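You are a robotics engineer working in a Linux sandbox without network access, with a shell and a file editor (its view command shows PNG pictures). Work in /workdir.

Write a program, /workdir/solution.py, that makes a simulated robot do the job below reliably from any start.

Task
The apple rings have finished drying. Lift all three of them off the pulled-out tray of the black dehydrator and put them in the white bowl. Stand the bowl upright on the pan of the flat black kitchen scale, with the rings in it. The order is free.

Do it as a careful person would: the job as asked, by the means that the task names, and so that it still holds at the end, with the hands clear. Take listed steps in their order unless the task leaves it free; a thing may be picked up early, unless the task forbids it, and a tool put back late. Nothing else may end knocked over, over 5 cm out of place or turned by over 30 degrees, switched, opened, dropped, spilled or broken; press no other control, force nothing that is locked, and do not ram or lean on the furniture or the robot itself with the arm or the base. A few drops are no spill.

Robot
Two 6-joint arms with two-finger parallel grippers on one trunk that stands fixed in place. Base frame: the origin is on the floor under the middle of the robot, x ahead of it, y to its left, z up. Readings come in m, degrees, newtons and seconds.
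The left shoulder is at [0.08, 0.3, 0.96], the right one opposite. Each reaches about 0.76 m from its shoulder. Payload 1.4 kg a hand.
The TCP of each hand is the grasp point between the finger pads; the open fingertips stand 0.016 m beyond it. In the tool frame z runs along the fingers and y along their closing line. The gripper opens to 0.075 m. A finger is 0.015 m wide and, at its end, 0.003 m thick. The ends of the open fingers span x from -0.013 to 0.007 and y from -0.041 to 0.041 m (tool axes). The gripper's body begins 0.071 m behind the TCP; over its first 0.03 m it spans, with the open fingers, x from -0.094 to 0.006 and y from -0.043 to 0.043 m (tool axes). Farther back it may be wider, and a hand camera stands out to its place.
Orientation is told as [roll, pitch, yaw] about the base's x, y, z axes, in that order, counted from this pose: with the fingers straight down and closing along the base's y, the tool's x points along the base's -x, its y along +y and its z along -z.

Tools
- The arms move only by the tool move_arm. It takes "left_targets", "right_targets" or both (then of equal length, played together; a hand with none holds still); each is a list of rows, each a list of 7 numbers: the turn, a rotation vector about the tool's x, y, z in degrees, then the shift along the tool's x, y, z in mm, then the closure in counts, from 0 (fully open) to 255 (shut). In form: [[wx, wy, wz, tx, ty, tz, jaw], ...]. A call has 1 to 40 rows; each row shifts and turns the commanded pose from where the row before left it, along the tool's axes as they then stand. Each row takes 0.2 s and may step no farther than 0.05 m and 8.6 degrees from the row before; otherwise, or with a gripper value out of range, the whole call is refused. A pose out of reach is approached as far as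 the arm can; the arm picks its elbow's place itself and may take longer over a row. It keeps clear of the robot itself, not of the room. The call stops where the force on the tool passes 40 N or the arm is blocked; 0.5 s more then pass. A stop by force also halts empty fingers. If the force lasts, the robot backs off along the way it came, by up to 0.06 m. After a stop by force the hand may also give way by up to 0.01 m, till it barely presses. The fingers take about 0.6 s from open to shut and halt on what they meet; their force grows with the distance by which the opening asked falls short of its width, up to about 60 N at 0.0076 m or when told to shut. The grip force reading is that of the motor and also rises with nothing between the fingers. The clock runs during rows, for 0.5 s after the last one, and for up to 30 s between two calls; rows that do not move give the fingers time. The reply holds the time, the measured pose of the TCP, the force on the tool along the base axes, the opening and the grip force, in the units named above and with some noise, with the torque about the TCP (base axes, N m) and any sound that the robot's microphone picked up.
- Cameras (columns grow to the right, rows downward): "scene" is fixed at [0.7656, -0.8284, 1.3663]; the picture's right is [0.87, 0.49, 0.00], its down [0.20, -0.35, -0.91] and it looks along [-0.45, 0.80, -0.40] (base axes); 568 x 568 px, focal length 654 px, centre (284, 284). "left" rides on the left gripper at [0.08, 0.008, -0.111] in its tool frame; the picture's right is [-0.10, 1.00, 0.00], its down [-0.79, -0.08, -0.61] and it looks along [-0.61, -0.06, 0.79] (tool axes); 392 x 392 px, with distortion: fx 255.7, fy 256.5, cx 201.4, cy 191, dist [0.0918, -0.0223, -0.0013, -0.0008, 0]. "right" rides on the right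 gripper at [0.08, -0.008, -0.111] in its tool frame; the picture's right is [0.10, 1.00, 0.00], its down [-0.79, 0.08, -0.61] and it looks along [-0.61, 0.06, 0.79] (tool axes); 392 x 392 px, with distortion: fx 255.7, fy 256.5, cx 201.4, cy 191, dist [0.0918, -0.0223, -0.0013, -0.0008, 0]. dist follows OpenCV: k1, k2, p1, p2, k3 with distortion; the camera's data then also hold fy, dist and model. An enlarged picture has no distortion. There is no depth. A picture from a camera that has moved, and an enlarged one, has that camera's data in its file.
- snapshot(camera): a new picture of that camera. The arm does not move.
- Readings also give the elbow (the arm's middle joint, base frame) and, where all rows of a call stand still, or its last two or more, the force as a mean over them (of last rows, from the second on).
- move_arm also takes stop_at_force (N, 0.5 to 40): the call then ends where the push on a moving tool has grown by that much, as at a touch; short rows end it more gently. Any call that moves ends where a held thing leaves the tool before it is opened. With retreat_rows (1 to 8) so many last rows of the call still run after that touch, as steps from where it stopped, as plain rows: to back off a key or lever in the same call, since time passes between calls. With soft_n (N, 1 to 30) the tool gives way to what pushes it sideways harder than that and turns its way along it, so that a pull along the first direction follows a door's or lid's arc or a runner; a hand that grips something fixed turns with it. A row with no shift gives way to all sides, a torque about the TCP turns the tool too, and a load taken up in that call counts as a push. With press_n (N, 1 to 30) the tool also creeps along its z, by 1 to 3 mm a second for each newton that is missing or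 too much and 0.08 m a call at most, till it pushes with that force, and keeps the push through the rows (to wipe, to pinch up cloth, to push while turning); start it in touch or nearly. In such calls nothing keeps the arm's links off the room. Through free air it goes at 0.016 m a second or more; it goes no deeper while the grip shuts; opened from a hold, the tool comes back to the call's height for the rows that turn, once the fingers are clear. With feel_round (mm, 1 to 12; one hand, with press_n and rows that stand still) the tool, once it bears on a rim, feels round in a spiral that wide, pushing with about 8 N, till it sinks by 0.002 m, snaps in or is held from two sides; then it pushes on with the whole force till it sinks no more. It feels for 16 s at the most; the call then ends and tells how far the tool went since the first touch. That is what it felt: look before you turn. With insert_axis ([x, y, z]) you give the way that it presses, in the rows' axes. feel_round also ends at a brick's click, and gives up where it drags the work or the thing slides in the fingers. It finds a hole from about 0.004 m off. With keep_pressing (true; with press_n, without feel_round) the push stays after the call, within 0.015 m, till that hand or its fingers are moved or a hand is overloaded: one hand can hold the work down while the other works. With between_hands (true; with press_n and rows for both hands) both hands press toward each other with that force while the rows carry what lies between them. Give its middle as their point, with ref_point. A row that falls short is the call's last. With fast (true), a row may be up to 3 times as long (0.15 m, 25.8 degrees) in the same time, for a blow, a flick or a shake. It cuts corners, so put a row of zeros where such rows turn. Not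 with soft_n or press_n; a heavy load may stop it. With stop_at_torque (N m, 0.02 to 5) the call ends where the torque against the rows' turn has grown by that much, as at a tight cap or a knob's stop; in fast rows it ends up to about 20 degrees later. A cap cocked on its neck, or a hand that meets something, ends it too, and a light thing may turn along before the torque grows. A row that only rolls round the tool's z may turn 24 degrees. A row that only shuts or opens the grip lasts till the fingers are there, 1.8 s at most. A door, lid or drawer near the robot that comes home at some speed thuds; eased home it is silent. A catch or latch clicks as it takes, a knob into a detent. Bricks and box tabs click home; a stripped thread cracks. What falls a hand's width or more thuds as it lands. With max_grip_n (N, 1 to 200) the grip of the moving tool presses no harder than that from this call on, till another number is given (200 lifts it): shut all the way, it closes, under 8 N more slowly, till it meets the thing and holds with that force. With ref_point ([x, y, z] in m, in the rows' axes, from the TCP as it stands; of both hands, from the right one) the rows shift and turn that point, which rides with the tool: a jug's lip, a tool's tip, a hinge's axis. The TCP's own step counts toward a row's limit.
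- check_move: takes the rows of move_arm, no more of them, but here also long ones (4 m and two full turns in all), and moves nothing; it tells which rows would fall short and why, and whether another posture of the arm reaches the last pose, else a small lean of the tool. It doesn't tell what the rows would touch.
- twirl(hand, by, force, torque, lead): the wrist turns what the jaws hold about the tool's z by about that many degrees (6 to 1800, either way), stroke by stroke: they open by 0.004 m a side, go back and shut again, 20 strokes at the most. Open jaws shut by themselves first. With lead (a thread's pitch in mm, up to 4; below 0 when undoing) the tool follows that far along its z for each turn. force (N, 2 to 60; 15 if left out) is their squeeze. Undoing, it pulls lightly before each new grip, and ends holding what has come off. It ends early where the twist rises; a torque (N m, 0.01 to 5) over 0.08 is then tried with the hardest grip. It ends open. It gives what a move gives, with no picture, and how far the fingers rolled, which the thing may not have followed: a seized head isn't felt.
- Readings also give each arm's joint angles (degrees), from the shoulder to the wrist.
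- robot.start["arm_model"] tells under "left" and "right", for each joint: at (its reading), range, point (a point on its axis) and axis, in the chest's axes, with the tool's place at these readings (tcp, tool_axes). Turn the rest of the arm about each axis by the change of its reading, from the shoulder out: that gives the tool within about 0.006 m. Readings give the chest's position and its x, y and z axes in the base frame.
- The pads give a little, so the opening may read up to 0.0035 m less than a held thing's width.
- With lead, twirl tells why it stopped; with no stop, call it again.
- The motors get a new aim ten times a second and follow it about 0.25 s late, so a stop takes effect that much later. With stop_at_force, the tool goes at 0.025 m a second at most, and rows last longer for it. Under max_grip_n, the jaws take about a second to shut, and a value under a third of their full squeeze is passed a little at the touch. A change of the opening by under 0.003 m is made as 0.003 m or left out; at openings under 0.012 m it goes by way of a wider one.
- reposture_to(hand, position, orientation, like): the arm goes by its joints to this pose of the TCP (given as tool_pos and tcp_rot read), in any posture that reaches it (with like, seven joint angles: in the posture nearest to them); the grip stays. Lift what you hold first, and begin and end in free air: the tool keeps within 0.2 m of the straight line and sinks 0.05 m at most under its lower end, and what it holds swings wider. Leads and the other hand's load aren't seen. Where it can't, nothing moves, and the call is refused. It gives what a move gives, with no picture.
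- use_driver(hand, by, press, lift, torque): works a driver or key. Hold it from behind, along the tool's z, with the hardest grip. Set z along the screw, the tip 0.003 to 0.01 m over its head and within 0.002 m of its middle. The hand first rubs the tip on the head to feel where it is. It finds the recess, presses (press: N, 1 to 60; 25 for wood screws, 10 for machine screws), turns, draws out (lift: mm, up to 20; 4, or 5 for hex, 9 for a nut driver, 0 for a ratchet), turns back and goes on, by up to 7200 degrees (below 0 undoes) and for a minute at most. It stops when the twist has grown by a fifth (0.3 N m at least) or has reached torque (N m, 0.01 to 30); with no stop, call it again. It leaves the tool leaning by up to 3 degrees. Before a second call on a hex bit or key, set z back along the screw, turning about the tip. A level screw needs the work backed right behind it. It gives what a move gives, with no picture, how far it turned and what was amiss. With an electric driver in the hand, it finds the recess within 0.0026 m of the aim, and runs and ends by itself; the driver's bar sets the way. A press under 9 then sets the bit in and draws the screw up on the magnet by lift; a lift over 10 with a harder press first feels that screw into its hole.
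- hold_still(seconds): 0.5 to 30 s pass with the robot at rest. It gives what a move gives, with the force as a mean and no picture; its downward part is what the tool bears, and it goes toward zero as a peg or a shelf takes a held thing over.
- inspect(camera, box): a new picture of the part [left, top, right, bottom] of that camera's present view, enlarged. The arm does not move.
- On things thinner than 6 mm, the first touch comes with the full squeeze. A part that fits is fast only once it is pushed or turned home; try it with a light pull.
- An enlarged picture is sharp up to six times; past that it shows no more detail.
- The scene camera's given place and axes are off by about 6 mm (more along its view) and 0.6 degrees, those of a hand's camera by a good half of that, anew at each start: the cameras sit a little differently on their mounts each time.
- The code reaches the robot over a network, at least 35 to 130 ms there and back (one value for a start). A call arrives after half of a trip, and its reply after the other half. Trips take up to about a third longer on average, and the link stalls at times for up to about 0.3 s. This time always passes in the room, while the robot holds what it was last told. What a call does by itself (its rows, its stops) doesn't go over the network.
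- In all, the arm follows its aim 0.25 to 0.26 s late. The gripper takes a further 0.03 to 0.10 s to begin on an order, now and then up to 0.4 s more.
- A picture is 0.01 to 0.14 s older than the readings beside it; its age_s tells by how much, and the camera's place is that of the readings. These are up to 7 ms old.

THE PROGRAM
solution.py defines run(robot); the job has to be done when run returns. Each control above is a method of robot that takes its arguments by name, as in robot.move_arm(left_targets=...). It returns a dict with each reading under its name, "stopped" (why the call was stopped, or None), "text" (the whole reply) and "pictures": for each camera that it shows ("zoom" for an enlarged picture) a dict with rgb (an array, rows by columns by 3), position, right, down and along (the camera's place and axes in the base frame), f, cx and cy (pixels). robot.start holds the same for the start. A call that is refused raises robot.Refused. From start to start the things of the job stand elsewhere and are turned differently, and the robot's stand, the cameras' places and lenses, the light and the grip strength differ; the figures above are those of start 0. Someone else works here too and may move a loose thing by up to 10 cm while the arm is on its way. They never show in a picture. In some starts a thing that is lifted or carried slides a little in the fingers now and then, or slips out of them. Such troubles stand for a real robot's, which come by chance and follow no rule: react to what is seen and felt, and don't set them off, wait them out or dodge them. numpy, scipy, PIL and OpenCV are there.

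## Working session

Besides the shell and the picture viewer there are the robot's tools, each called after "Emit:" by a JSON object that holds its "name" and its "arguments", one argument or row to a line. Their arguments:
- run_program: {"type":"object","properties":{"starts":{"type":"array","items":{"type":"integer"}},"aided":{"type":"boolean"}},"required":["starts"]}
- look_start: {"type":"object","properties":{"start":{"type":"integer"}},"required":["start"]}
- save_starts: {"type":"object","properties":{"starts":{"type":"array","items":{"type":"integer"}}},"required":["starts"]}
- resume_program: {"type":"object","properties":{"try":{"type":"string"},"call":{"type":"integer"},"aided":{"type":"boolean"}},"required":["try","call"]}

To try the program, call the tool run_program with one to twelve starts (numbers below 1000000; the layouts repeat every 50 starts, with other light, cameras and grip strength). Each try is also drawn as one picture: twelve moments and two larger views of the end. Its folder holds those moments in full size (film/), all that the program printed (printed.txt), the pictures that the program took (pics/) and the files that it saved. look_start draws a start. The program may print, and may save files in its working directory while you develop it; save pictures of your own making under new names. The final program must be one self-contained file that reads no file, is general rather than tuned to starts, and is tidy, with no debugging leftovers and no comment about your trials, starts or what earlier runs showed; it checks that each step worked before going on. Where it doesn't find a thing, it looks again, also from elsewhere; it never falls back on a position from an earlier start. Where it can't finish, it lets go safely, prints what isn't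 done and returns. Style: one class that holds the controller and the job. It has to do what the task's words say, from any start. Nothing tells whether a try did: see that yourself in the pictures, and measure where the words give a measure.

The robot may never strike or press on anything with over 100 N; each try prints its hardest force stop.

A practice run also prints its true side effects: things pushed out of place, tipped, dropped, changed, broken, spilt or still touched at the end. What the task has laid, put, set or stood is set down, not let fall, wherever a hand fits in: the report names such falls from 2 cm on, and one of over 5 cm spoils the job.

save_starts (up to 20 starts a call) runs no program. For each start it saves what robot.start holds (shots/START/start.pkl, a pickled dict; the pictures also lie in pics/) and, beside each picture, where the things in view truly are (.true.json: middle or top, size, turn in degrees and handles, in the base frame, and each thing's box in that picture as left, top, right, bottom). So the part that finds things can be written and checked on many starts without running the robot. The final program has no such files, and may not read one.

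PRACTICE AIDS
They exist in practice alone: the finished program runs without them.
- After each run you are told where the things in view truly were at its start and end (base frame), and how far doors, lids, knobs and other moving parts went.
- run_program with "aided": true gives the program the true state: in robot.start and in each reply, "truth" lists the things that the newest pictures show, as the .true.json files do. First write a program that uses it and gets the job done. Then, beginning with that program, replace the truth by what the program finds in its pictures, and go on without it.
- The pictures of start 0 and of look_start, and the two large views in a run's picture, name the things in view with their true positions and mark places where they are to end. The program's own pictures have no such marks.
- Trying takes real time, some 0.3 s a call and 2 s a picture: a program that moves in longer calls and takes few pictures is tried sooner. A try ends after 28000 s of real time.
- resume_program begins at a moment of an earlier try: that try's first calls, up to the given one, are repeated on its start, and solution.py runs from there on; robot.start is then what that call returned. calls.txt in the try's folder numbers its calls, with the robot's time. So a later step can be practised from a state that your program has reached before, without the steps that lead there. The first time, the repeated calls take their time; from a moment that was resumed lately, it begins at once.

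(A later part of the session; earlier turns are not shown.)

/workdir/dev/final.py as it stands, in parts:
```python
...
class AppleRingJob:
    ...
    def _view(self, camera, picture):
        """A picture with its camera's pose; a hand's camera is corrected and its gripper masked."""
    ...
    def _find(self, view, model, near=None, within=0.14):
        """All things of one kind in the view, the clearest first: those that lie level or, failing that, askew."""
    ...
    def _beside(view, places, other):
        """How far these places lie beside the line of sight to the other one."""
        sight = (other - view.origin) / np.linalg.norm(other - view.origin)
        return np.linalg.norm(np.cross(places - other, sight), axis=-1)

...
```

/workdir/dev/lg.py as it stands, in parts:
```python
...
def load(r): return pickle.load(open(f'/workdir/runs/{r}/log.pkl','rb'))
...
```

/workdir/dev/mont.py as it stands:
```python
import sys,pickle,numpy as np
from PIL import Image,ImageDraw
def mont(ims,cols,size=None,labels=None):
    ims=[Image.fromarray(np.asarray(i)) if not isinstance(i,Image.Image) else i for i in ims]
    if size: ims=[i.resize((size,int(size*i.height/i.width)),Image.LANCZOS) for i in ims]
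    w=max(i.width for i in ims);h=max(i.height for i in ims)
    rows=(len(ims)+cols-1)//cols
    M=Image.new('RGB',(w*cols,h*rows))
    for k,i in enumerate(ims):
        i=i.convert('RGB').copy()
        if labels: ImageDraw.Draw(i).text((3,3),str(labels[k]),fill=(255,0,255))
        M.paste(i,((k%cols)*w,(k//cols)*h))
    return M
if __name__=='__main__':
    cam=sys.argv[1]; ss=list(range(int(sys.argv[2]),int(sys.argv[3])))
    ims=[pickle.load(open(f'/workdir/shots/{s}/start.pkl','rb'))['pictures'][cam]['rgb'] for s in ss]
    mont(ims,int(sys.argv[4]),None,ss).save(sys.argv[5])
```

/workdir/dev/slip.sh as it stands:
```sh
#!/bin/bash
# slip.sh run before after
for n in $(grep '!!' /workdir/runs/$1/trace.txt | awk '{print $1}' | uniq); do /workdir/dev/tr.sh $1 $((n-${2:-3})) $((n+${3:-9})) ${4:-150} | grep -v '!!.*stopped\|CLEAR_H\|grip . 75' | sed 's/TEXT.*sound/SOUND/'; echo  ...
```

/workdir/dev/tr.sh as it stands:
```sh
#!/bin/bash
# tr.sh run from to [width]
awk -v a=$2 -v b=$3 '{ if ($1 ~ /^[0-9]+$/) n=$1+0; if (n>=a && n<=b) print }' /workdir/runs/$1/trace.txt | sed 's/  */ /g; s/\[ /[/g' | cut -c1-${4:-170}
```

Emit:
{"name": "run_program", "arguments": {
  "starts": [228,214,206,119,232,233,234,235,236,237,238,239],
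  "aided": true
}}

```text
start 228: the program ran to its end; ended at 231 s after 158 calls; force stops 0; side effects: none; picture: runs/023_start228/film.png
truly, at the start (base frame, m): apple ring middle [0.54, 0.145, 0.931], turned -90.0 degrees; apple ring middle [0.54, 0.25, 0.931], turned -90.0 degrees; apple ring middle [0.525, 0.06, 0.931], turned -90.0 degrees; used dish middle [0.518, -0.134, 0.944], turned -180.0 degrees; kitchen scale pan top [0.548, -0.33, 0.928], turned -90.0 degrees; kitchen scale tare button middle [0.444, -0.385, 0.929], slid to -0.0 (shut 0.0, open 0.002); kitchen scale middle [0.53, -0.33, 0.919], turned -90.0 degrees; top left unit drawer middle [0.608, 0.38, 0.781], slid to 0.0 (shut 0.0, open 0.475); bottom drying tray middle [0.657, 0.15, 0.931], turned -180.0 degrees; second left unit drawer middle [0.608, 0.38, 0.637], slid to -0.0 (shut 0.0, open 0.475); cutting board middle [0.68, 0.525, 0.917], turned -87.0 degrees; left middle cupboard door middle [0.409, -0.095, 0.511], turned to 0.0 degrees (shut 0.0, open 108.0)
truly, at the end (base frame, m): apple ring middle [0.525, -0.326, 0.945], turned -129.0 degrees; used dish top [0.53, -0.329, 0.936], turned 166.0 degrees; apple ring middle [0.518, -0.324, 0.951], turned -139.0 degrees; apple ring middle [0.531, -0.328, 0.939], turned -145.0 degrees; used dish middle [0.53, -0.329, 0.962], turned 166.0 degrees; kitchen scale tare button middle [0.444, -0.385, 0.929], slid to -0.0 (shut 0.0, open 0.002); kitchen scale middle [0.53, -0.33, 0.919], turned -90.0 degrees; bottom drying tray middle [0.657, 0.15, 0.931], turned -180.0 degrees
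truly, parts that move: kitchen scale tare button slides from 0 (shut) to 2 (open) mm: -0 at the start, -0 to -0 on the way, -0 at the end; top left unit drawer slides from 0 (shut) to 475 (open) mm: 0 at the start, 0 to 0 on the way, 0 at the end; second left unit drawer slides from 0 (shut) to 475 (open) mm: -0 at the start, -0 to -0 on the way, -0 at the end; left middle cupboard door turns from 0 (shut) to 108 (open) degrees: 0 at the start, 0 to 0 on the way, 0 at the end; dehydrator door turns from 0 (shut) to 192 (open) degrees: 192 at the start, 192 to 192 on the way, 192 at the end
calls 158 pics 43 t 227.4 cal [True, True]

start 214: the program ran to its end; ended at 253 s after 180 calls; force stops 0; side effects: none; picture: runs/023_start214/film.png
truly, at the start (base frame, m): apple ring middle [0.54, 0.145, 0.931], turned -90.0 degrees; apple ring middle [0.54, 0.25, 0.931], turned -90.0 degrees; apple ring middle [0.525, 0.06, 0.931], turned -90.0 degrees; used dish middle [0.52, -0.153, 0.944], turned -88.0 degrees; kitchen scale pan top [0.548, -0.33, 0.928], turned -90.0 degrees; kitchen scale tare button middle [0.444, -0.385, 0.929], slid to -0.0 (shut 0.0, open 0.002); kitchen scale middle [0.53, -0.33, 0.919], turned -90.0 degrees; top left unit drawer middle [0.608, 0.38, 0.781], slid to 0.0 (shut 0.0, open 0.475); bottom drying tray middle [0.657, 0.15, 0.931], turned -180.0 degrees; second left unit drawer middle [0.608, 0.38, 0.637], slid to -0.0 (shut 0.0, open 0.475); cutting board middle [0.68, 0.525, 0.917], turned -87.0 degrees; left middle cupboard door middle [0.409, -0.095, 0.511], turned to 0.0 degrees (shut 0.0, open 108.0)
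truly, at the end (base frame, m): apple ring middle [0.556, -0.342, 0.945], turned -152.0 degrees; used dish top [0.557, -0.336, 0.936], turned -120.0 degrees; apple ring middle [0.554, -0.342, 0.951], turned -151.0 degrees; apple ring middle [0.558, -0.338, 0.939], turned -152.0 degrees; used dish middle [0.557, -0.336, 0.962], turned -120.0 degrees; kitchen scale pan top [0.548, -0.33, 0.928], turned -90.0 degrees; kitchen scale tare button middle [0.444, -0.385, 0.929], slid to -0.0 (shut 0.0, open 0.002); kitchen scale middle [0.53, -0.33, 0.919], turned -90.0 degrees; bottom drying tray middle [0.657, 0.15, 0.931], turned -180.0 degrees; top left unit drawer middle [0.608, 0.38, 0.781], slid to 0.0 (shut 0.0, open 0.475)
truly, parts that move: kitchen scale tare button slides from 0 (shut) to 2 (open) mm: -0 at the start, -0 to -0 on the way, -0 at the end; top left unit drawer slides from 0 (shut) to 475 (open) mm: 0 at the start, 0 to 0 on the way, 0 at the end; second left unit drawer slides from 0 (shut) to 475 (open) mm: -0 at the start, -0 to -0 on the way, -0 at the end; left middle cupboard door turns from 0 (shut) to 108 (open) degrees: 0 at the start, 0 to 0 on the way, 0 at the end; dehydrator door turns from 0 (shut) to 192 (open) degrees: 192 at the start, 192 to 192 on the way, 192 at the end
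calls 180 pics 45 t 253.2 cal [True, True]

start 206: the program ran to its end; ended at 174 s after 121 calls; force stops 0; side effects: none; picture: runs/023_start206/film.png
truly, at the start (base frame, m): apple ring middle [0.54, 0.195, 0.931], turned -90.0 degrees; used dish top [0.506, -0.098, 0.918], turned -86.0 degrees; apple ring middle [0.54, 0.3, 0.931], turned -90.0 degrees; apple ring middle [0.525, 0.11, 0.931], turned -90.0 degrees; used dish middle [0.506, -0.098, 0.944], turned -86.0 degrees; kitchen scale pan top [0.548, -0.28, 0.928], turned -90.0 degrees; kitchen scale tare button middle [0.444, -0.335, 0.929], slid to -0.0 (shut 0.0, open 0.002); kitchen scale middle [0.53, -0.28, 0.919], turned -90.0 degrees; top left unit drawer middle [0.608, 0.43, 0.781], slid to 0.0 (shut 0.0, open 0.475); bottom drying tray middle [0.657, 0.2, 0.931], turned -180.0 degrees; second left unit drawer middle [0.608, 0.43, 0.637], slid to -0.0 (shut 0.0, open 0.475); right middle cupboard door middle [0.409, -0.495, 0.511], turned to 0.0 degrees (shut 0.0, open 108.0)
truly, at the end (base frame, m): apple ring middle [0.551, -0.281, 0.945], turned -157.0 degrees; used dish top [0.557, -0.278, 0.936], turned -109.0 degrees; apple ring middle [0.548, -0.285, 0.951], turned -146.0 degrees; apple ring middle [0.557, -0.28, 0.939], turned -139.0 degrees; used dish middle [0.557, -0.278, 0.962], turned -109.0 degrees; kitchen scale pan top [0.548, -0.28, 0.928], turned -90.0 degrees; kitchen scale tare button middle [0.444, -0.335, 0.929], slid to -0.0 (shut 0.0, open 0.002); kitchen scale middle [0.53, -0.28, 0.919], turned -90.0 degrees; bottom drying tray middle [0.657, 0.2, 0.931], turned -180.0 degrees
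truly, parts that move: kitchen scale tare button slides from 0 (shut) to 2 (open) mm: -0 at the start, -0 to -0 on the way, -0 at the end; top left unit drawer slides from 0 (shut) to 475 (open) mm: 0 at the start, 0 to 0 on the way, 0 at the end; second left unit drawer slides from 0 (shut) to 475 (open) mm: -0 at the start, -0 to -0 on the way, -0 at the end; right middle cupboard door turns from 0 (shut) to 108 (open) degrees: 0 at the start, 0 to 0 on the way, 0 at the end; dehydrator door turns from 0 (shut) to 192 (open) degrees: 192 at the start, 192 to 192 on the way, 192 at the end
calls 121 pics 34 t 169.7 cal [True, True]

start 119: the program ran to its end; ended at 226 s after 156 calls; force stops 0; side effects: none; picture: runs/023_start119/film.png
truly, at the start (base frame, m): apple ring middle [0.59, 0.145, 0.931], turned -90.0 degrees; apple ring middle [0.59, 0.25, 0.931], turned -90.0 degrees; apple ring middle [0.575, 0.06, 0.931], turned -90.0 degrees; used dish middle [0.591, -0.143, 0.944], turned -95.0 degrees; kitchen scale pan top [0.598, -0.33, 0.928], turned -90.0 degrees; kitchen scale tare button middle [0.494, -0.385, 0.929], slid to -0.0 (shut 0.0, open 0.002); kitchen scale middle [0.58, -0.33, 0.919], turned -90.0 degrees; top left unit drawer middle [0.658, 0.38, 0.781], slid to 0.0 (shut 0.0, open 0.475); bottom drying tray middle [0.707, 0.15, 0.931], turned -180.0 degrees; second left unit drawer middle [0.658, 0.38, 0.637], slid to -0.0 (shut 0.0, open 0.475)
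truly, at the end (base frame, m): apple ring middle [0.605, -0.337, 0.945], turned -137.0 degrees; apple ring middle [0.605, -0.342, 0.951], turned -139.0 degrees; used dish middle [0.606, -0.331, 0.962], turned -130.0 degrees; kitchen scale tare button middle [0.494, -0.385, 0.929], slid to -0.0 (shut 0.0, open 0.002); kitchen scale middle [0.58, -0.33, 0.919], turned -90.0 degrees
truly, parts that move: kitchen scale tare button slides from 0 (shut) to 2 (open) mm: -0 at the start, -0 to -0 on the way, -0 at the end; top left unit drawer slides from 0 (shut) to 475 (open) mm: 0 at the start, 0 to 0 on the way, 0 at the end; second left unit drawer slides from 0 (shut) to 475 (open) mm: -0 at the start, -0 to -0 on the way, -0 at the end; dehydrator door turns from 0 (shut) to 192 (open) degrees: 192 at the start, 192 to 192 on the way, 192 at the end; left middle cupboard door turns from 0 (shut) to 108 (open) degrees: 0 at the start, 0 to 0 on the way, 0 at the end
calls 156 pics 42 t 222.0 cal [True, True]

start 232: the program ran to its end; ended at 175 s after 122 calls; force stops 0; side effects: none; picture: runs/023_start232/film.png
truly, at the start (base frame, m): apple ring middle [0.49, 0.145, 0.931], turned -90.0 degrees; apple ring middle [0.49, 0.25, 0.931], turned -90.0 degrees; apple ring middle [0.475, 0.06, 0.931], turned -90.0 degrees; used dish middle [0.425, -0.144, 0.944], turned 86.0 degrees; kitchen scale pan top [0.498, -0.33, 0.928], turned -90.0 degrees; kitchen scale tare button middle [0.394, -0.385, 0.929], slid to -0.0 (shut 0.0, open 0.002); kitchen scale middle [0.48, -0.33, 0.919], turned -90.0 degrees; bottom drying tray middle [0.607, 0.15, 0.931], turned -180.0 degrees; top left unit drawer middle [0.558, 0.38, 0.781],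 slid to 0.0 (shut 0.0, open 0.475); cutting board middle [0.63, 0.525, 0.917], turned -87.0 degrees; dehydrator door middle [0.647, 0.15, 1.243], turned to 192.0 degrees (shut 0.0, open 192.0)
truly, at the end (base frame, m): apple ring middle [0.51, -0.34, 0.945], turned -158.0 degrees; apple ring middle [0.511, -0.342, 0.951], turned -159.0 degrees; apple ring middle [0.512, -0.336, 0.939], turned -157.0 degrees; used dish middle [0.511, -0.334, 0.962], turned 54.0 degrees; kitchen scale tare button middle [0.394, -0.385, 0.929], slid to -0.0 (shut 0.0, open 0.002); kitchen scale middle [0.48, -0.33, 0.919], turned -90.0 degrees; bottom drying tray middle [0.607, 0.15, 0.931], turned -180.0 degrees; dehydrator door middle [0.647, 0.15, 1.243], turned to 192.0 degrees (shut 0.0, open 192.0); cutting board middle [0.63, 0.525, 0.917], turned -87.0 degrees
truly, parts that move: kitchen scale tare button slides from 0 (shut) to 2 (open) mm: -0 at the start, -0 to -0 on the way, -0 at the end; top left unit drawer slides from 0 (shut) to 475 (open) mm: 0 at the start, 0 to 0 on the way, 0 at the end; dehydrator door turns from 0 (shut) to 192 (open) degrees: 192 at the start, 192 to 192 on the way, 192 at the end; left middle cupboard door turns from 0 (shut) to 108 (open) degrees: 0 at the start, 0 to 0 on the way, 0 at the end; second left unit drawer slides from 0 (shut) to 475 (open) mm: -0 at the start, -0 to -0 on the way, -0 at the end
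calls 122 pics 33 t 170.6 cal [True, True]

start 233: the program ran to its end; ended at 175 s after 119 calls; force stops 0; side effects: none; picture: runs/023_start233/film.png
truly, at the start (base frame, m): apple ring middle [0.54, 0.195, 0.931], turned -90.0 degrees; apple ring middle [0.54, 0.3, 0.931], turned -90.0 degrees; apple ring middle [0.525, 0.11, 0.931], turned -90.0 degrees; used dish middle [0.525, -0.095, 0.944], turned -9.0 degrees; kitchen scale pan top [0.548, -0.28, 0.928], turned -90.0 degrees; kitchen scale tare button middle [0.444, -0.335, 0.929], slid to -0.0 (shut 0.0, open 0.002); kitchen scale middle [0.53, -0.28, 0.919], turned -90.0 degrees; top left unit drawer middle [0.608, 0.43, 0.781], slid to 0.0 (shut 0.0, open 0.475); bottom drying tray middle [0.657, 0.2, 0.931], turned -180.0 degrees; second left unit drawer middle [0.608, 0.43, 0.637], slid to -0.0 (shut 0.0, open 0.475); right middle cupboard door middle [0.409, -0.495, 0.511], turned to 0.0 degrees (shut 0.0, open 108.0)
truly, at the end (base frame, m): apple ring middle [0.553, -0.283, 0.945], turned -133.0 degrees; apple ring middle [0.556, -0.287, 0.951], turned -135.0 degrees; used dish middle [0.554, -0.279, 0.962], turned -32.0 degrees; kitchen scale tare button middle [0.444, -0.335, 0.929], slid to -0.0 (shut 0.0, open 0.002); kitchen scale middle [0.53, -0.28, 0.919], turned -90.0 degrees; bottom drying tray middle [0.657, 0.2, 0.931], turned -180.0 degrees
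truly, parts that move: kitchen scale tare button slides from 0 (shut) to 2 (open) mm: -0 at the start, -0 to -0 on the way, -0 at the end; top left unit drawer slides from 0 (shut) to 475 (open) mm: 0 at the start, 0 to 0 on the way, 0 at the end; second left unit drawer slides from 0 (shut) to 475 (open) mm: -0 at the start, -0 to -0 on the way, -0 at the end; right middle cupboard door turns from 0 (shut) to 108 (open) degrees: 0 at the start, 0 to 0 on the way, 0 at the end; dehydrator door turns from 0 (shut) to 192 (open) degrees: 192 at the start, 192 to 192 on the way, 192 at the end
calls 119 pics 33 t 170.8 cal [True, True]

start 234: the program ran to its end; ended at 184 s after 120 calls; force stops 0; side effects: none; picture: runs/023_start234/film.png
truly, at the start (base frame, m): apple ring middle [0.54, 0.195, 0.931], turned -90.0 degrees; used dish top [0.516, -0.104, 0.918], turned -92.0 degrees; apple ring middle [0.54, 0.3, 0.931], turned -90.0 degrees; apple ring middle [0.525, 0.11, 0.931], turned -90.0 degrees; used dish middle [0.516, -0.104, 0.944], turned -92.0 degrees; kitchen scale pan top [0.548, -0.28, 0.928], turned -90.0 degrees; kitchen scale tare button middle [0.444, -0.335, 0.929], slid to -0.0 (shut 0.0, open 0.002); kitchen scale middle [0.53, -0.28, 0.919], turned -90.0 degrees; top left unit drawer middle [0.608, 0.43, 0.781], slid to 0.0 (shut 0.0, open 0.475); bottom drying tray middle [0.657, 0.2, 0.931], turned -180.0 degrees; second left unit drawer middle [0.608, 0.43, 0.637], slid to -0.0 (shut 0.0, open 0.475); right middle cupboard door middle [0.409, -0.495, 0.511], turned to 0.0 degrees (shut 0.0, open 108.0)
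truly, at the end (base frame, m): apple ring middle [0.556, -0.287, 0.945], turned -147.0 degrees; apple ring middle [0.555, -0.282, 0.951], turned -179.0 degrees; apple ring middle [0.557, -0.283, 0.939], turned -140.0 degrees; used dish middle [0.556, -0.281, 0.962], turned -117.0 degrees; kitchen scale tare button middle [0.444, -0.335, 0.929], slid to -0.0 (shut 0.0, open 0.002); kitchen scale middle [0.53, -0.28, 0.919], turned -90.0 degrees; bottom drying tray middle [0.657, 0.2, 0.931], turned -180.0 degrees
truly, parts that move: kitchen scale tare button slides from 0 (shut) to 2 (open) mm: -0 at the start, -0 to -0 on the way, -0 at the end; top left unit drawer slides from 0 (shut) to 475 (open) mm: 0 at the start, 0 to 0 on the way, 0 at the end; second left unit drawer slides from 0 (shut) to 475 (open) mm: -0 at the start, -0 to -0 on the way, -0 at the end; right middle cupboard door turns from 0 (shut) to 108 (open) degrees: 0 at the start, 0 to 0 on the way, 0 at the end; dehydrator door turns from 0 (shut) to 192 (open) degrees: 192 at the start, 192 to 192 on the way, 192 at the end
calls 120 pics 33 t 180.6 cal [True, True]

start 235: the program ran to its end; ended at 222 s after 150 calls; force stops 0; side effects: none; picture: runs/023_start235/film.png
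truly, at the start (base frame, m): apple ring middle [0.54, 0.145, 0.931], turned -90.0 degrees; apple ring middle [0.54, 0.25, 0.931], turned -90.0 degrees; apple ring middle [0.525, 0.06, 0.931], turned -90.0 degrees; used dish middle [0.525, -0.141, 0.944], turned 89.0 degrees; kitchen scale pan top [0.548, -0.33, 0.928], turned -90.0 degrees; kitchen scale tare button middle [0.444, -0.385, 0.929], slid to -0.0 (shut 0.0, open 0.002); kitchen scale middle [0.53, -0.33, 0.919], turned -90.0 degrees; top left unit drawer middle [0.608, 0.38, 0.781], slid to 0.0 (shut 0.0, open 0.475); bottom drying tray middle [0.657, 0.15, 0.931], turned -180.0 degrees; second left unit drawer middle [0.608, 0.38, 0.637], slid to -0.0 (shut 0.0, open 0.475); cutting board middle [0.68, 0.525, 0.917], turned -87.0 degrees; left middle cupboard door middle [0.409, -0.095, 0.511], turned to 0.0 degrees (shut 0.0, open 108.0)
truly, at the end (base frame, m): apple ring middle [0.558, -0.338, 0.945], turned -141.0 degrees; apple ring middle [0.556, -0.339, 0.951], turned -146.0 degrees; apple ring middle [0.557, -0.339, 0.939], turned -146.0 degrees; used dish middle [0.556, -0.338, 0.962], turned 65.0 degrees; kitchen scale tare button middle [0.444, -0.385, 0.929], slid to -0.0 (shut 0.0, open 0.002); kitchen scale middle [0.53, -0.33, 0.919], turned -90.0 degrees; bottom drying tray middle [0.657, 0.15, 0.931], turned -180.0 degrees
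truly, parts that move: kitchen scale tare button slides from 0 (shut) to 2 (open) mm: -0 at the start, -0 to -0 on the way, -0 at the end; top left unit drawer slides from 0 (shut) to 475 (open) mm: 0 at the start, 0 to 0 on the way, 0 at the end; second left unit drawer slides from 0 (shut) to 475 (open) mm: -0 at the start, -0 to -0 on the way, -0 at the end; left middle cupboard door turns from 0 (shut) to 108 (open) degrees: 0 at the start, 0 to 0 on the way, 0 at the end; dehydrator door turns from 0 (shut) to 192 (open) degrees: 192 at the start, 192 to 192 on the way, 192 at the end
calls 150 pics 41 t 218.9 cal [True, True]

start 236: the program ran to its end; ended at 170 s after 118 calls; force stops 0; side effects: none; picture: runs/023_start236/film.png
truly, at the start (base frame, m): apple ring middle [0.54, 0.195, 0.931], turned -90.0 degrees; apple ring middle [0.54, 0.3, 0.931], turned -90.0 degrees; apple ring middle [0.525, 0.11, 0.931], turned -90.0 degrees; used dish middle [0.458, -0.094, 0.944], turned -96.0 degrees; kitchen scale pan top [0.548, -0.28, 0.928], turned -90.0 degrees; kitchen scale tare button middle [0.444, -0.335, 0.929], slid to -0.0 (shut 0.0, open 0.002); kitchen scale middle [0.53, -0.28, 0.919], turned -90.0 degrees; top left unit drawer middle [0.608, 0.43, 0.781], slid to 0.0 (shut 0.0, open 0.475); bottom drying tray middle [0.657, 0.2, 0.931], turned -180.0 degrees; second left unit drawer middle [0.608, 0.43, 0.637], slid to -0.0 (shut 0.0, open 0.475); right middle cupboard door middle [0.409, -0.495, 0.511], turned to 0.0 degrees (shut 0.0, open 108.0)
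truly, at the end (base frame, m): apple ring middle [0.556, -0.282, 0.945], turned -139.0 degrees; apple ring middle [0.55, -0.287, 0.951], turned -150.0 degrees; apple ring middle [0.555, -0.279, 0.939], turned -145.0 degrees; used dish middle [0.554, -0.277, 0.962], turned -126.0 degrees; kitchen scale tare button middle [0.444, -0.335, 0.929], slid to -0.0 (shut 0.0, open 0.002); kitchen scale middle [0.53, -0.28, 0.919], turned -90.0 degrees; bottom drying tray middle [0.657, 0.2, 0.931], turned -180.0 degrees
truly, parts that move: kitchen scale tare button slides from 0 (shut) to 2 (open) mm: -0 at the start, -0 to -0 on the way, -0 at the end; top left unit drawer slides from 0 (shut) to 475 (open) mm: 0 at the start, 0 to 0 on the way, 0 at the end; second left unit drawer slides from 0 (shut) to 475 (open) mm: -0 at the start, -0 to -0 on the way, -0 at the end; right middle cupboard door turns from 0 (shut) to 108 (open) degrees: 0 at the start, 0 to 0 on the way, 0 at the end; dehydrator door turns from 0 (shut) to 192 (open) degrees: 192 at the start, 192 to 192 on the way, 192 at the end; left middle cupboard door turns from 0 (shut) to 108 (open) degrees: 0 at the start, 0 to 0 on the way, 0 at the end
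calls 118 pics 34 t 170.1 cal [True, True]

start 237: the program ran to its end; ended at 261 s after 182 calls; force stops 0; side effects: none; picture: runs/023_start237/film.png
truly, at the start (base frame, m): apple ring middle [0.54, 0.195, 0.931], turned -90.0 degrees; apple ring middle [0.54, 0.3, 0.931], turned -90.0 degrees; apple ring middle [0.525, 0.11, 0.931], turned -90.0 degrees; used dish middle [0.534, -0.091, 0.944], turned 4.0 degrees; kitchen scale pan top [0.548, -0.28, 0.928], turned -90.0 degrees; kitchen scale tare button middle [0.444, -0.335, 0.929], slid to -0.0 (shut 0.0, open 0.002); kitchen scale middle [0.53, -0.28, 0.919], turned -90.0 degrees; top left unit drawer middle [0.608, 0.43, 0.781], slid to 0.0 (shut 0.0, open 0.475); bottom drying tray middle [0.657, 0.2, 0.931], turned -180.0 degrees; second left unit drawer middle [0.608, 0.43, 0.637], slid to -0.0 (shut 0.0, open 0.475); right middle cupboard door middle [0.409, -0.495, 0.511], turned to 0.0 degrees (shut 0.0, open 108.0)
truly, at the end (base frame, m): apple ring middle [0.561, -0.274, 0.939], turned -149.0 degrees; apple ring middle [0.56, -0.278, 0.945], turned -147.0 degrees; apple ring middle [0.562, -0.278, 0.951], turned -147.0 degrees; used dish middle [0.56, -0.273, 0.962], turned -27.0 degrees; kitchen scale pan top [0.548, -0.28, 0.928], turned -90.0 degrees; kitchen scale tare button middle [0.444, -0.335, 0.929], slid to -0.0 (shut 0.0, open 0.002); kitchen scale middle [0.53, -0.28, 0.919], turned -90.0 degrees; bottom drying tray middle [0.657, 0.2, 0.931], turned -180.0 degrees
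truly, parts that move: kitchen scale tare button slides from 0 (shut) to 2 (open) mm: -0 at the start, -0 to -0 on the way, -0 at the end; top left unit drawer slides from 0 (shut) to 475 (open) mm: 0 at the start, 0 to 0 on the way, 0 at the end; second left unit drawer slides from 0 (shut) to 475 (open) mm: -0 at the start, -0 to -0 on the way, -0 at the end; right middle cupboard door turns from 0 (shut) to 108 (open) degrees: 0 at the start, 0 to 0 on the way, 0 at the end; dehydrator door turns from 0 (shut) to 192 (open) degrees: 192 at the start, 192 to 192 on the way, 192 at the end; left middle cupboard door turns from 0 (shut) to 108 (open) degrees: 0 at the start, 0 to 0 on the way, 0 at the end
Trying again, as the left arm stopped: stopped in row 5 (left hand): the held thing left the tool; the commanded pose is now the measured one.
calls 182 pics 49 t 258.2 cal [True, True]

start 238: the program ran to its end; ended at 431 s after 226 calls; force stops 0; side effects: apple ring was dropped, not set down; apple ring was let fall 6 cm into its place; picture: runs/023_start238/film.png
truly, at the start (base frame, m): apple ring middle [0.59, 0.195, 0.931], turned -90.0 degrees; apple ring middle [0.59, 0.3, 0.931], turned -90.0 degrees; apple ring middle [0.575, 0.11, 0.931], turned -90.0 degrees; used dish middle [0.575, -0.105, 0.944], turned -89.0 degrees; kitchen scale pan top [0.598, -0.28, 0.928], turned -90.0 degrees; kitchen scale tare button middle [0.494, -0.335, 0.929], slid to -0.0 (shut 0.0, open 0.002); kitchen scale middle [0.58, -0.28, 0.919], turned -90.0 degrees; top left unit drawer middle [0.658, 0.43, 0.781], slid to 0.0 (shut 0.0, open 0.475); bottom drying tray middle [0.707, 0.2, 0.931], turned -180.0 degrees; right middle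 cupboard door middle [0.459, -0.495, 0.511], turned to 0.0 degrees (shut 0.0, open 108.0)
truly, at the end (base frame, m): apple ring middle [0.605, -0.282, 0.945], turned -138.0 degrees; used dish top [0.605, -0.277, 0.936], turned -113.0 degrees; apple ring middle [0.604, -0.288, 0.951], turned -143.0 degrees; apple ring middle [0.606, -0.278, 0.939], turned -143.0 degrees; used dish middle [0.605, -0.277, 0.962], turned -113.0 degrees; kitchen scale pan top [0.598, -0.28, 0.928], turned -90.0 degrees; kitchen scale tare button middle [0.494, -0.335, 0.929], slid to -0.0 (shut 0.0, open 0.002); kitchen scale middle [0.58, -0.28, 0.919], turned -90.0 degrees; bottom drying tray middle [0.707, 0.2, 0.931], turned -180.0 degrees
truly, parts that move: kitchen scale tare button slides from 0 (shut) to 2 (open) mm: -0 at the start, -0 to -0 on the way, -0 at the end; top left unit drawer slides from 0 (shut) to 475 (open) mm: 0 at the start, 0 to 0 on the way, 0 at the end; right middle cupboard door turns from 0 (shut) to 108 (open) degrees: 0 at the start, 0 to 0 on the way, 0 at the end; dehydrator door turns from 0 (shut) to 192 (open) degrees: 192 at the start, 192 to 192 on the way, 192 at the end; left middle cupboard door turns from 0 (shut) to 108 (open) degrees: 0 at the start, 0 to 0 on the way, 0 at the end; second left unit drawer slides from 0 (shut) to 475 (open) mm: -0 at the start, -0 to -0 on the way, -0 at the end
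Trying again, as the left arm stopped: stopped in row 4 (left hand): the held thing left the tool; the commanded pose is now the measured one.
Not sure: no ring lies about, but only 2 were seen to go into the bowl.
calls 226 pics 71 t 430.7 cal [True, True]

start 239: the program ran to its end; ended at 446 s after 241 calls; force stops 0; side effects: apple ring was dropped, not set down; apple ring was let fall 6 cm into its place; apple ring was let fall 3 cm into its place; picture: runs/023_start239/film.png
truly, at the start (base frame, m): apple ring middle [0.54, 0.195, 0.931], turned -90.0 degrees; apple ring middle [0.54, 0.3, 0.931], turned -90.0 degrees; apple ring middle [0.525, 0.11, 0.931], turned -90.0 degrees; used dish middle [0.539, -0.093, 0.944], turned 3.0 degrees; kitchen scale pan top [0.548, -0.28, 0.928], turned -90.0 degrees; kitchen scale tare button middle [0.444, -0.335, 0.929], slid to -0.0 (shut 0.0, open 0.002); kitchen scale middle [0.53, -0.28, 0.919], turned -90.0 degrees; top left unit drawer middle [0.608, 0.43, 0.781], slid to 0.0 (shut 0.0, open 0.475); bottom drying tray middle [0.657, 0.2, 0.931], turned -180.0 degrees; second left unit drawer middle [0.608, 0.43, 0.637], slid to -0.0 (shut 0.0, open 0.475); right middle cupboard door middle [0.409, -0.495, 0.511], turned to 0.0 degrees (shut 0.0, open 108.0)
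truly, at the end (base frame, m): apple ring middle [0.552, -0.295, 0.945], turned -150.0 degrees; apple ring middle [0.563, -0.292, 0.951], turned -146.0 degrees; used dish middle [0.551, -0.289, 0.962], turned -27.0 degrees; kitchen scale tare button middle [0.444, -0.335, 0.929], slid to -0.0 (shut 0.0, open 0.002); kitchen scale middle [0.53, -0.28, 0.919], turned -90.0 degrees; bottom drying tray middle [0.657, 0.2, 0.931], turned -180.0 degrees; top left unit drawer middle [0.608, 0.43, 0.781], slid to 0.0 (shut 0.0, open 0.475)
truly, parts that move: kitchen scale tare button slides from 0 (shut) to 2 (open) mm: -0 at the start, -0 to -0 on the way, -0 at the end; top left unit drawer slides from 0 (shut) to 475 (open) mm: 0 at the start, 0 to 0 on the way, 0 at the end; second left unit drawer slides from 0 (shut) to 475 (open) mm: -0 at the start, -0 to -0 on the way, -0 at the end; right middle cupboard door turns from 0 (shut) to 108 (open) degrees: 0 at the start, 0 to 0 on the way, 0 at the end; dehydrator door turns from 0 (shut) to 192 (open) degrees: 192 at the start, 192 to 192 on the way, 192 at the end; left middle cupboard door turns from 0 (shut) to 108 (open) degrees: 0 at the start, 0 to 0 on the way, 0 at the end; dehydrator timer dial turns from 0 (shut) to 270 (open) degrees: 0 at the start, 0 to 0 on the way, 0 at the end
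Trying again, as the left arm stopped: stopped in row 8 (left hand): the held thing left the tool; the commanded pose is now the measured one.
Trying again, as the left arm stopped: stopped in row 3 (left hand): the held thing left the tool; the commanded pose is now the measured one.
Trying again, as the left arm stopped: stopped in row 7 (left hand): the held thing left the tool; the commanded pose is now the measured one.
Not sure: no ring lies about, but only 1 were seen to go into the bowl.
calls 241 pics 79 t 445.5 cal [True, True]
```

```bash
cd /workdir; dev/slip.sh 023_start238 5 2 170; echo =====; dev/slip.sh 023_start239 5 1 170; echo ====; dev/slip.sh 023_start237 3 1 170
```

```text
57 t86 go l [573.2 114.5 968.2] tilt38 n3 err [0.5 0.1 -2.8] 0.3deg trail [2.2 -1. 11.6] w59.6
57 t86 _PUT_RING left
59 t88 go l [573.7 114.6 1012.4] tilt38 n2 err [0.9 -0.7 1.8] 0.2deg trail [-0.9 0.4 -6. ] w59.6
60 t90 go l [510. -23.6 1007.4] tilt36 n1 err [-0.7 1.6 -1.8] 0.5deg trail [-0.3 -1.2 -4.2] w59.6
61 t90 FIND l bowl [520.5 -65.9 909.2] s0.65 tilt[-1.3 -0.3] e[5.5 2.1 -0.8];
 TEXT time: 93.3 | left_tool_pos: [0.5125, -0.0414, 0.9773] | left_tcp_rot: [1.7, -36.0, -39.9] | left_wrist_force: [0.0, -0.8, 1.0] | left_wrist_torque: [0.01, 0.05, -0.
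62 t93 go l [516.2 -64.8 945.7] tilt34 n1 err [-3.7 23.4 31.6] 1.1deg trail [0. 0. 0.] w44.0
63 t95 grip l 69 -> w68.8 F0.1
---
=====
61 t86 go l [519.4 106.5 982. ] tilt38 n2 err [-0.1 0.5 -5.1] 0.9deg trail [1.2 -0.1 5.6] w58.1
61 t86 _PUT_RING left
62 t87 go l [519.3 107. 1024.1] tilt37 n1 err [0.7 0.2 1.7] 0.4deg trail [0.5 -0.3 4. ] w58.1
64 t90 go l [442.7 -28.8 1019.1] tilt34 n2 err [0.4 -0.5 -0.1] 0.3deg trail [0.8 -1. -2.8] w58.1
65 t90 FIND l bowl [445.9 -71.8 920.4] s0.74 tilt[2. -1.] e[-4.1 -8.8 10.4];
 TEXT time: 92.8 | left_tool_pos: [0.4467, -0.0659, 0.9634] | left_tcp_rot: [2.4, -37.2, -45.9] | left_wrist_force: [-1.7, 2.3, 0.3] | left_wrist_torque: [0.0, 0.02, -0.0
66 t93 go l [447.4 -71.8 957.9] tilt34 n1 err [-0.7 5.9 5.5] 0.7deg trail [0. 0. 0.] w46.0
67 t94 grip l 71 -> w70.6 F0.1
---
99 t140 FIND l ring [540.3 297.3 940.1] s0.95 tilt[0.1 -0.2] e[0.3 -2.7 6.1];
101 t143 go l [534.1 299.5 951. ] tilt38 n2 err [0.6 0.2 0.3] 0.3deg trail [0.2 -1.8 -5.7] w74.9
103 t146 grip l 0 -> w58.1 F5.1
 TEXT time: 148.0 | left_tool_pos: [0.5318, 0.2991, 0.9678] | left_tcp_rot: [3.4, -40.5, -21.8] | left_wrist_force: [-2.9, -0.5, -1.2] | left_wrist_torque: [0.03, -0.04, 
104 t148 go l [534.1 299.5 979. ] tilt38 n1 err [-2.3 -0.4 -11.2] 1.6deg trail [0. 0. 0.] w40.6
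105 t149 grip l 66 -> w65.5 F0.0
---
135 t189 grip l 0 -> w63.2 F5.1
137 t191 go l [530.1 296.8 978.7] tilt38 n2 err [-0.2 -0.5 -4.1] 0.9deg trail [1.6 -1.8 9.4] w63.2
137 t191 _PUT_RING left
138 t193 go l [529.9 119.3 985.2] tilt40 n1 err [-1.3 1. 9.5] 1.3deg trail [2.9 -2.8 -0.1] w63.2
139 t194 go l [528.6 120.3 1025.2] tilt41 n1 err [1.5 -0.2 1.1] 0.2deg trail [1.4 -2.6 -1.3] w63.2
 TEXT time: 197.6 | left_tool_pos: [0.446, -0.0311, 1.0233] | left_tcp_rot: [2.0, -38.4, -45.3] | left_wrist_force: [-1.2, 0.6, -0.8] | left_wrist_torque: [-0.01, 0.0, -0
140 t198 go l [444.5 -30.7 1020.2] tilt34 n1 err [1.5 -0.4 3.1] 0.3deg trail [0. 0. 0.] w35.9
141 t199 grip l 61 -> w61.2 F0.0
---
====
62 t94 go l [537.2 135.9 973.1] tilt40 n2 err [1.1 -1.4 3.7] 0.5deg trail [0.8 0.8 -6.3] w58.3
63 t95 go l [538.3 134.5 1013.1] tilt41 n1 err [-1. 1.7 -8.4] 0.4deg trail [1.8 -0.9 2.1] w58.3
 TEXT time: 97.6 | left_tool_pos: [0.4913, 0.0528, 1.0111] | left_tcp_rot: [-1.3, -37.7, -30.6] | left_wrist_force: [0.7, -0.4, -0.4] | left_wrist_torque: [0.0, -0.02, 0.
64 t98 go l [456.9 -14.1 1008.1] tilt34 n1 err [34.4 66.9 3. ] 10.4deg trail [0. 0. 0.] w29.5
65 t99 grip l 54 -> w54.3 F0.0
---
```

```bash
cd /workdir; grep -h 'TEXT' runs/023_start23[789]/trace.txt | cut -c1-900
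```

```text
      TEXT time: 97.6 | left_tool_pos: [0.4913, 0.0528, 1.0111] | left_tcp_rot: [-1.3, -37.7, -30.6] | left_wrist_force: [0.7, -0.4, -0.4] | left_wrist_torque: [0.0, -0.02, 0.0] | left_grip_width: 0.0295 | left_gripper_force: 0.0 | left_joint angles: [29.2, 25.8, 0.0, 71.0, 45.6, 87.8, -1.1] | left_elbow: [0.178, 0.234, 1.1979] | right_tool_pos: [0.3015, -0.2961, 1.0521] | right_tcp_rot: [0.7, -17.5, 0.1] | right_wrist_force: [-0.2, -0.2, -0.4] | right_wrist_torque: [0.01, -0.03, -0.01] | right_grip_width: 0.075 | right_gripper_force: 0.1 | right_joint angles: [0.4, -10.9, 0.0, 97.3, 76.1, 89.4, 0.3] | right_elbow: [0.03, -0.3, 1.2191] | left joints allow a turn about the tool's z of: [120.0, -120.0] | chest position: [-0.0, -0.0, 0.96] | chest axes: [[1.0, 0.0, 0.0], [0.0, 1.0, 0.0], [0.0, 0.0, 1.0]] | stopped in row 5 (left hand): the held thing left the tool; the commanded pose is now
      TEXT time: 93.3 | left_tool_pos: [0.5125, -0.0414, 0.9773] | left_tcp_rot: [1.7, -36.0, -39.9] | left_wrist_force: [0.0, -0.8, 1.0] | left_wrist_torque: [0.01, 0.05, -0.07] | left_grip_width: 0.044 | left_gripper_force: 0.0 | left_joint angles: [37.2, 48.1, 0.0, 41.6, 54.3, 90.1, -2.2] | left_elbow: [0.2319, 0.169, 1.136] | right_tool_pos: [0.3006, -0.2974, 1.063] | right_tcp_rot: [0.8, -18.2, 0.4] | right_wrist_force: [-0.2, -0.1, 0.1] | right_wrist_torque: [0.0, 0.0, 0.01] | right_grip_width: 0.0744 | right_gripper_force: 0.0 | right_joint angles: [0.1, -10.9, 0.0, 94.7, 77.9, 89.1, -0.3] | right_elbow: [0.0301, -0.3, 1.2189] | left joints allow a turn about the tool's z of: [110.0, -120.0] | chest position: [0.0, -0.0, 0.9601] | chest axes: [[1.0, 0.0, 0.0], [0.0, 1.0, 0.0], [0.0, 0.0, 1.0]] | stopped in row 4 (left hand): the held thing left the tool; the commanded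 pose is now 
      TEXT time: 92.8 | left_tool_pos: [0.4467, -0.0659, 0.9634] | left_tcp_rot: [2.4, -37.2, -45.9] | left_wrist_force: [-1.7, 2.3, 0.3] | left_wrist_torque: [0.0, 0.02, -0.02] | left_grip_width: 0.046 | left_gripper_force: 0.1 | left_joint angles: [43.9, 34.6, 0.0, 68.3, 39.8, 91.3, -1.6] | left_elbow: [0.182, 0.1819, 1.177] | right_tool_pos: [0.3035, -0.2993, 1.0525] | right_tcp_rot: [0.6, -13.3, 0.3] | right_wrist_force: [2.3, 0.3, 1.4] | right_wrist_torque: [-0.05, -0.05, 0.01] | right_grip_width: 0.0749 | right_gripper_force: 0.1 | right_joint angles: [-0.2, -6.5, 0.0, 93.2, 80.1, 89.3, -0.5] | right_elbow: [0.0498, -0.3, 1.222] | left joints allow a turn about the tool's z of: [120.0, -120.0] | chest position: [0.0002, 0.0, 0.9601] | chest axes: [[1.0, 0.0, 0.0], [0.0, 1.0, 0.0], [0.0, 0.0, 1.0]] | stopped in row 8 (left hand): the held thing left the tool; the commanded pose is n
      TEXT time: 148.0 | left_tool_pos: [0.5318, 0.2991, 0.9678] | left_tcp_rot: [3.4, -40.5, -21.8] | left_wrist_force: [-2.9, -0.5, -1.2] | left_wrist_torque: [0.03, -0.04, -0.01] | left_grip_width: 0.0406 | left_gripper_force: 0.1 | left_joint angles: [-2.5, 18.2, 0.0, 92.5, 30.3, 77.7, -18.7] | left_elbow: [0.162, 0.3041, 1.211] | right_tool_pos: [0.3035, -0.2994, 1.0524] | right_tcp_rot: [0.5, -13.2, 0.3] | right_wrist_force: [-0.1, 0.2, 0.3] | right_wrist_torque: [0.01, 0.02, -0.03] | right_grip_width: 0.0749 | right_gripper_force: 0.1 | right_joint angles: [-0.2, -6.5, 0.0, 93.2, 80.1, 89.4, -0.5] | right_elbow: [0.0498, -0.3, 1.222] | left joints allow a turn about the tool's z of: [100.0, -140.0] | chest position: [0.0002, 0.0, 0.9601] | chest axes: [[1.0, 0.0, 0.0], [0.0, 1.0, 0.0], [0.0, 0.0, 1.0]] | stopped in row 3 (left hand): the held thing left the tool; the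 commanded pos
      TEXT time: 197.6 | left_tool_pos: [0.446, -0.0311, 1.0233] | left_tcp_rot: [2.0, -38.4, -45.3] | left_wrist_force: [-1.2, 0.6, -0.8] | left_wrist_torque: [-0.01, 0.0, -0.08] | left_grip_width: 0.0359 | left_gripper_force: 0.1 | left_joint angles: [40.6, 28.4, 0.0, 64.7, 48.5, 89.1, -3.6] | left_elbow: [0.1701, 0.2051, 1.1919] | right_tool_pos: [0.3034, -0.2994, 1.0524] | right_tcp_rot: [0.5, -13.2, 0.3] | right_wrist_force: [-0.2, 0.8, -0.2] | right_wrist_torque: [-0.01, 0.01, -0.01] | right_grip_width: 0.0749 | right_gripper_force: 0.0 | right_joint angles: [-0.2, -6.5, 0.0, 93.2, 80.1, 89.3, -0.5] | right_elbow: [0.0498, -0.3, 1.222] | left joints allow a turn about the tool's z of: [110.0, -120.0] | chest position: [0.0002, 0.0, 0.9601] | chest axes: [[1.0, 0.0, 0.0], [0.0, 1.0, 0.0], [0.0, 0.0, 1.0]] | stopped in row 7 (left hand): the held thing left the tool; the commanded po
```

```bash
cd /workdir; cat > dev/t_scene_bowl.py <<'E'
import sys,glob,os,json,time; sys.path.insert(0,'/workdir/dev')
from vw import *
import final as F
n=ok=0; P=[]; ts=[]
for d in sorted(glob.glob('/workdir/shots/*/start.pkl')):
    st=pickle.load(open(d,'rb')); s=d.split('/')[-2]
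    tj=glob.glob(f'/workdir/shots/{s}/pics/*scene*.true.json')
    T=json.load(open(tj[0])); T=T if isinstance(T,list) else T.get('things',T.get('truth'))
    b=[t for t in T if t['name']=='used dish' and 'centre' in t]
    if not b: print(s,'no truth'); continue
    near=np.array(b[0]['centre'])-[0,0,.034]
    v=J._view('scene',st['pictures']['scene']); t=time.process_time()
    f=J._find(v,J.models.bowl,near,0.05); ts.append(time.process_time()-t); n+=1; P.append(v.origin)
    if f and J._beside(v,f[0].place,near)<.025: ok+=1
    else: print(s,'miss',v.origin*1e3,[ (x.place-near)*1e3 for x in f])
P=np.array(P); print(ok,n,P.min(0)*1e3,P.max(0)*1e3,np.mean(ts),max(ts))
E
python3 dev/t_scene_bowl.py
```

```text
40 40 [  322.3 -1221.7  1244.9] [1002.9  855.9 1525.1] 0.321607321175 0.41805420300000007
```

```bash
cd /workdir; cat > dev/t_first.py <<'E'
import sys,glob,os,re,pickle
import numpy as np
np.set_printoptions(precision=1,suppress=True)
E=[]
for d in sorted(glob.glob('/workdir/runs/02[023]_*')):
    if not os.path.exists(d+'/log.pkl'): continue
    L=open(d+'/trace.txt').read().split('\n'); M={m[0]:m for m in pickle.load(open(d+'/log.pkl','rb'))['moves']}
    input=False
    for i,l in enumerate(L):
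        if '_PUT_RING' in l: input=True
        if 'grip' in l: input=False
        if input and 'FIND' in l and 'bowl' in l and ' go ' in L[i-1]:
            g=L[i-1]; n=int(g.split()[0]); k=int(re.search(r' n(\d)',g).group(1))
            tgt=np.array(re.search(r'\[(.*?)\]',g).group(1).split(),float); m=M[n-k+1]
            E.append(np.array(m[3][m[1]+'_tool_pos'])*1e3-tgt); input=False
E=np.array(E); print(len(E)); print(np.percentile(E,[0,2,50,98,100],axis=0))
E
python3 dev/t_first.py
```

```text
104
[[-4.2 -2.6 -8. ]
 [-3.  -1.9 -2.1]
 [ 1.4  1.2  1.9]
 [ 4.4  4.4 12.2]
 [ 4.7  5.5 13. ]]
```

```bash
cd /workdir; cat > dev/t_moved.py <<'E'
import glob,os,pickle,re
import numpy as np
tot=0
for d in sorted(glob.glob('/workdir/runs/0[12]*_*')):
    if not os.path.exists(d+'/log.pkl') or '021_' in d: continue
    try: Fs=pickle.load(open(d+'/log.pkl','rb'))['finds']
    except Exception: continue
    tot+=1
    L=[l for l in open(d+'/trace.txt').read().split('\n') if re.match(r'\d+ t',l)]
    prev=None
    for f in Fs:
        b=[t for t in f['truth'] if t['name']=='used dish' and 'centre' in t]
        if not b: continue
        c=np.array(b[0]['centre'])
        if prev and np.linalg.norm((c-prev[1])[:2])>.02:
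            heads=[l for l in L if int(l.split()[0])<f['n'] and re.search(r' _[A-Z]',l)]
            last=heads[-1].split()[2] if heads else 'start'
            if last!='_CARRY_BOWL': print(os.path.basename(d),prev[0],f['n'],last,np.round((c-prev[1])*1e3))
        prev=(f['n'],c)
print(tot)
E
python3 dev/t_moved.py
```

```text
013_start68 167 175 _LOOK_FOR_RINGS [ 45. -63. -24.]
013_start70 105 114 _WEIGH_BOWL [  4. -75. -17.]
013_start72 29 36 _BRING_BOWL [-34.  10. -11.]
013_start72 181 188 _LOOK_FOR_RINGS [  59. -109.  -22.]
013_start73 145 150 _LOOK_FOR_RINGS [ 20. -55. -17.]
013_start74 145 151 _LOOK_FOR_RINGS [ 34. -66. -19.]
013_start75 258 265 _CLEAR_HANDS [ 41. -34. -20.]
013_start75 289 291 _PICK_RING [ 6. 20.  5.]
013_start75 308 311 _PICK_RING [-1. 31. 11.]
014_start73 143 148 _LOOK_FOR_RINGS [ 19. -52. -20.]
014_start73 178 188 _WEIGH_BOWL [-21. 118. -32.]
014_start74 141 148 _LOOK_FOR_RINGS [ 32. -71. -22.]
014_start75 113 122 _BRING_BOWL [ 38. -33. -20.]
014_start76 131 138 _LOOK_FOR_RINGS [ 35. -66. -23.]
014_start78 165 172 _LOOK_FOR_RINGS [ 45. -97. -22.]
015_start75 117 125 _CLEAR_HANDS [ 39. -49. -19.]
015_start79 159 167 _LOOK_FOR_RINGS [ 58. -59. -18.]
015_start80 93 96 _LOOK_FOR_RINGS [ 25. -19. -14.]
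015_start80 181 189 _WEIGH_BOWL [ -6. -35. -22.]
015_start81 184 191 _LOOK_FOR_RINGS [ 42. -95. -28.]
015_start82 136 143 _LOOK_FOR_RINGS [ 36. -65. -21.]
015_start83 229 235 _LOOK_FOR_RINGS [ 31. -26. -30.]
016_start100 29 36 _BRING_BOWL [-31.  10. -12.]
016_start86 130 135 _LOOK_FOR_RINGS [ 30. -38. -25.]
017_start121 107 113 _LOOK_FOR_RINGS [ 58. -68. -21.]
017_start129 29 39 _PUT_RING [-28. -49.   0.]
017_start129 159 164 _LOOK_FOR_RINGS [ 42. -53. -27.]
017_start129 182 187 _LOOK_FOR_RINGS [ 76. -81. -12.]
017_start129 223 228 _LOOK_FOR_RINGS [-21. -31. -17.]
017_start170 105 111 _LOOK_FOR_RINGS [   5. -165.  -11.]
018_start119 33 44 _BRING_BOWL [104. -23. -32.]
020_start206 114 124 _LOOK_FOR_RINGS [-40. 176. -34.]
020_start207 139 149 _LOOK_FOR_RINGS [-86. 205. -32.]
022_start206 163 173 _LOOK_FOR_RINGS [-42. 173. -31.]
022_start206 224 234 _LOOK_FOR_RINGS [-36. 179. -31.]
022_start223 121 131 _LOOK_FOR_RINGS [-45. 166. -36.]
98
```

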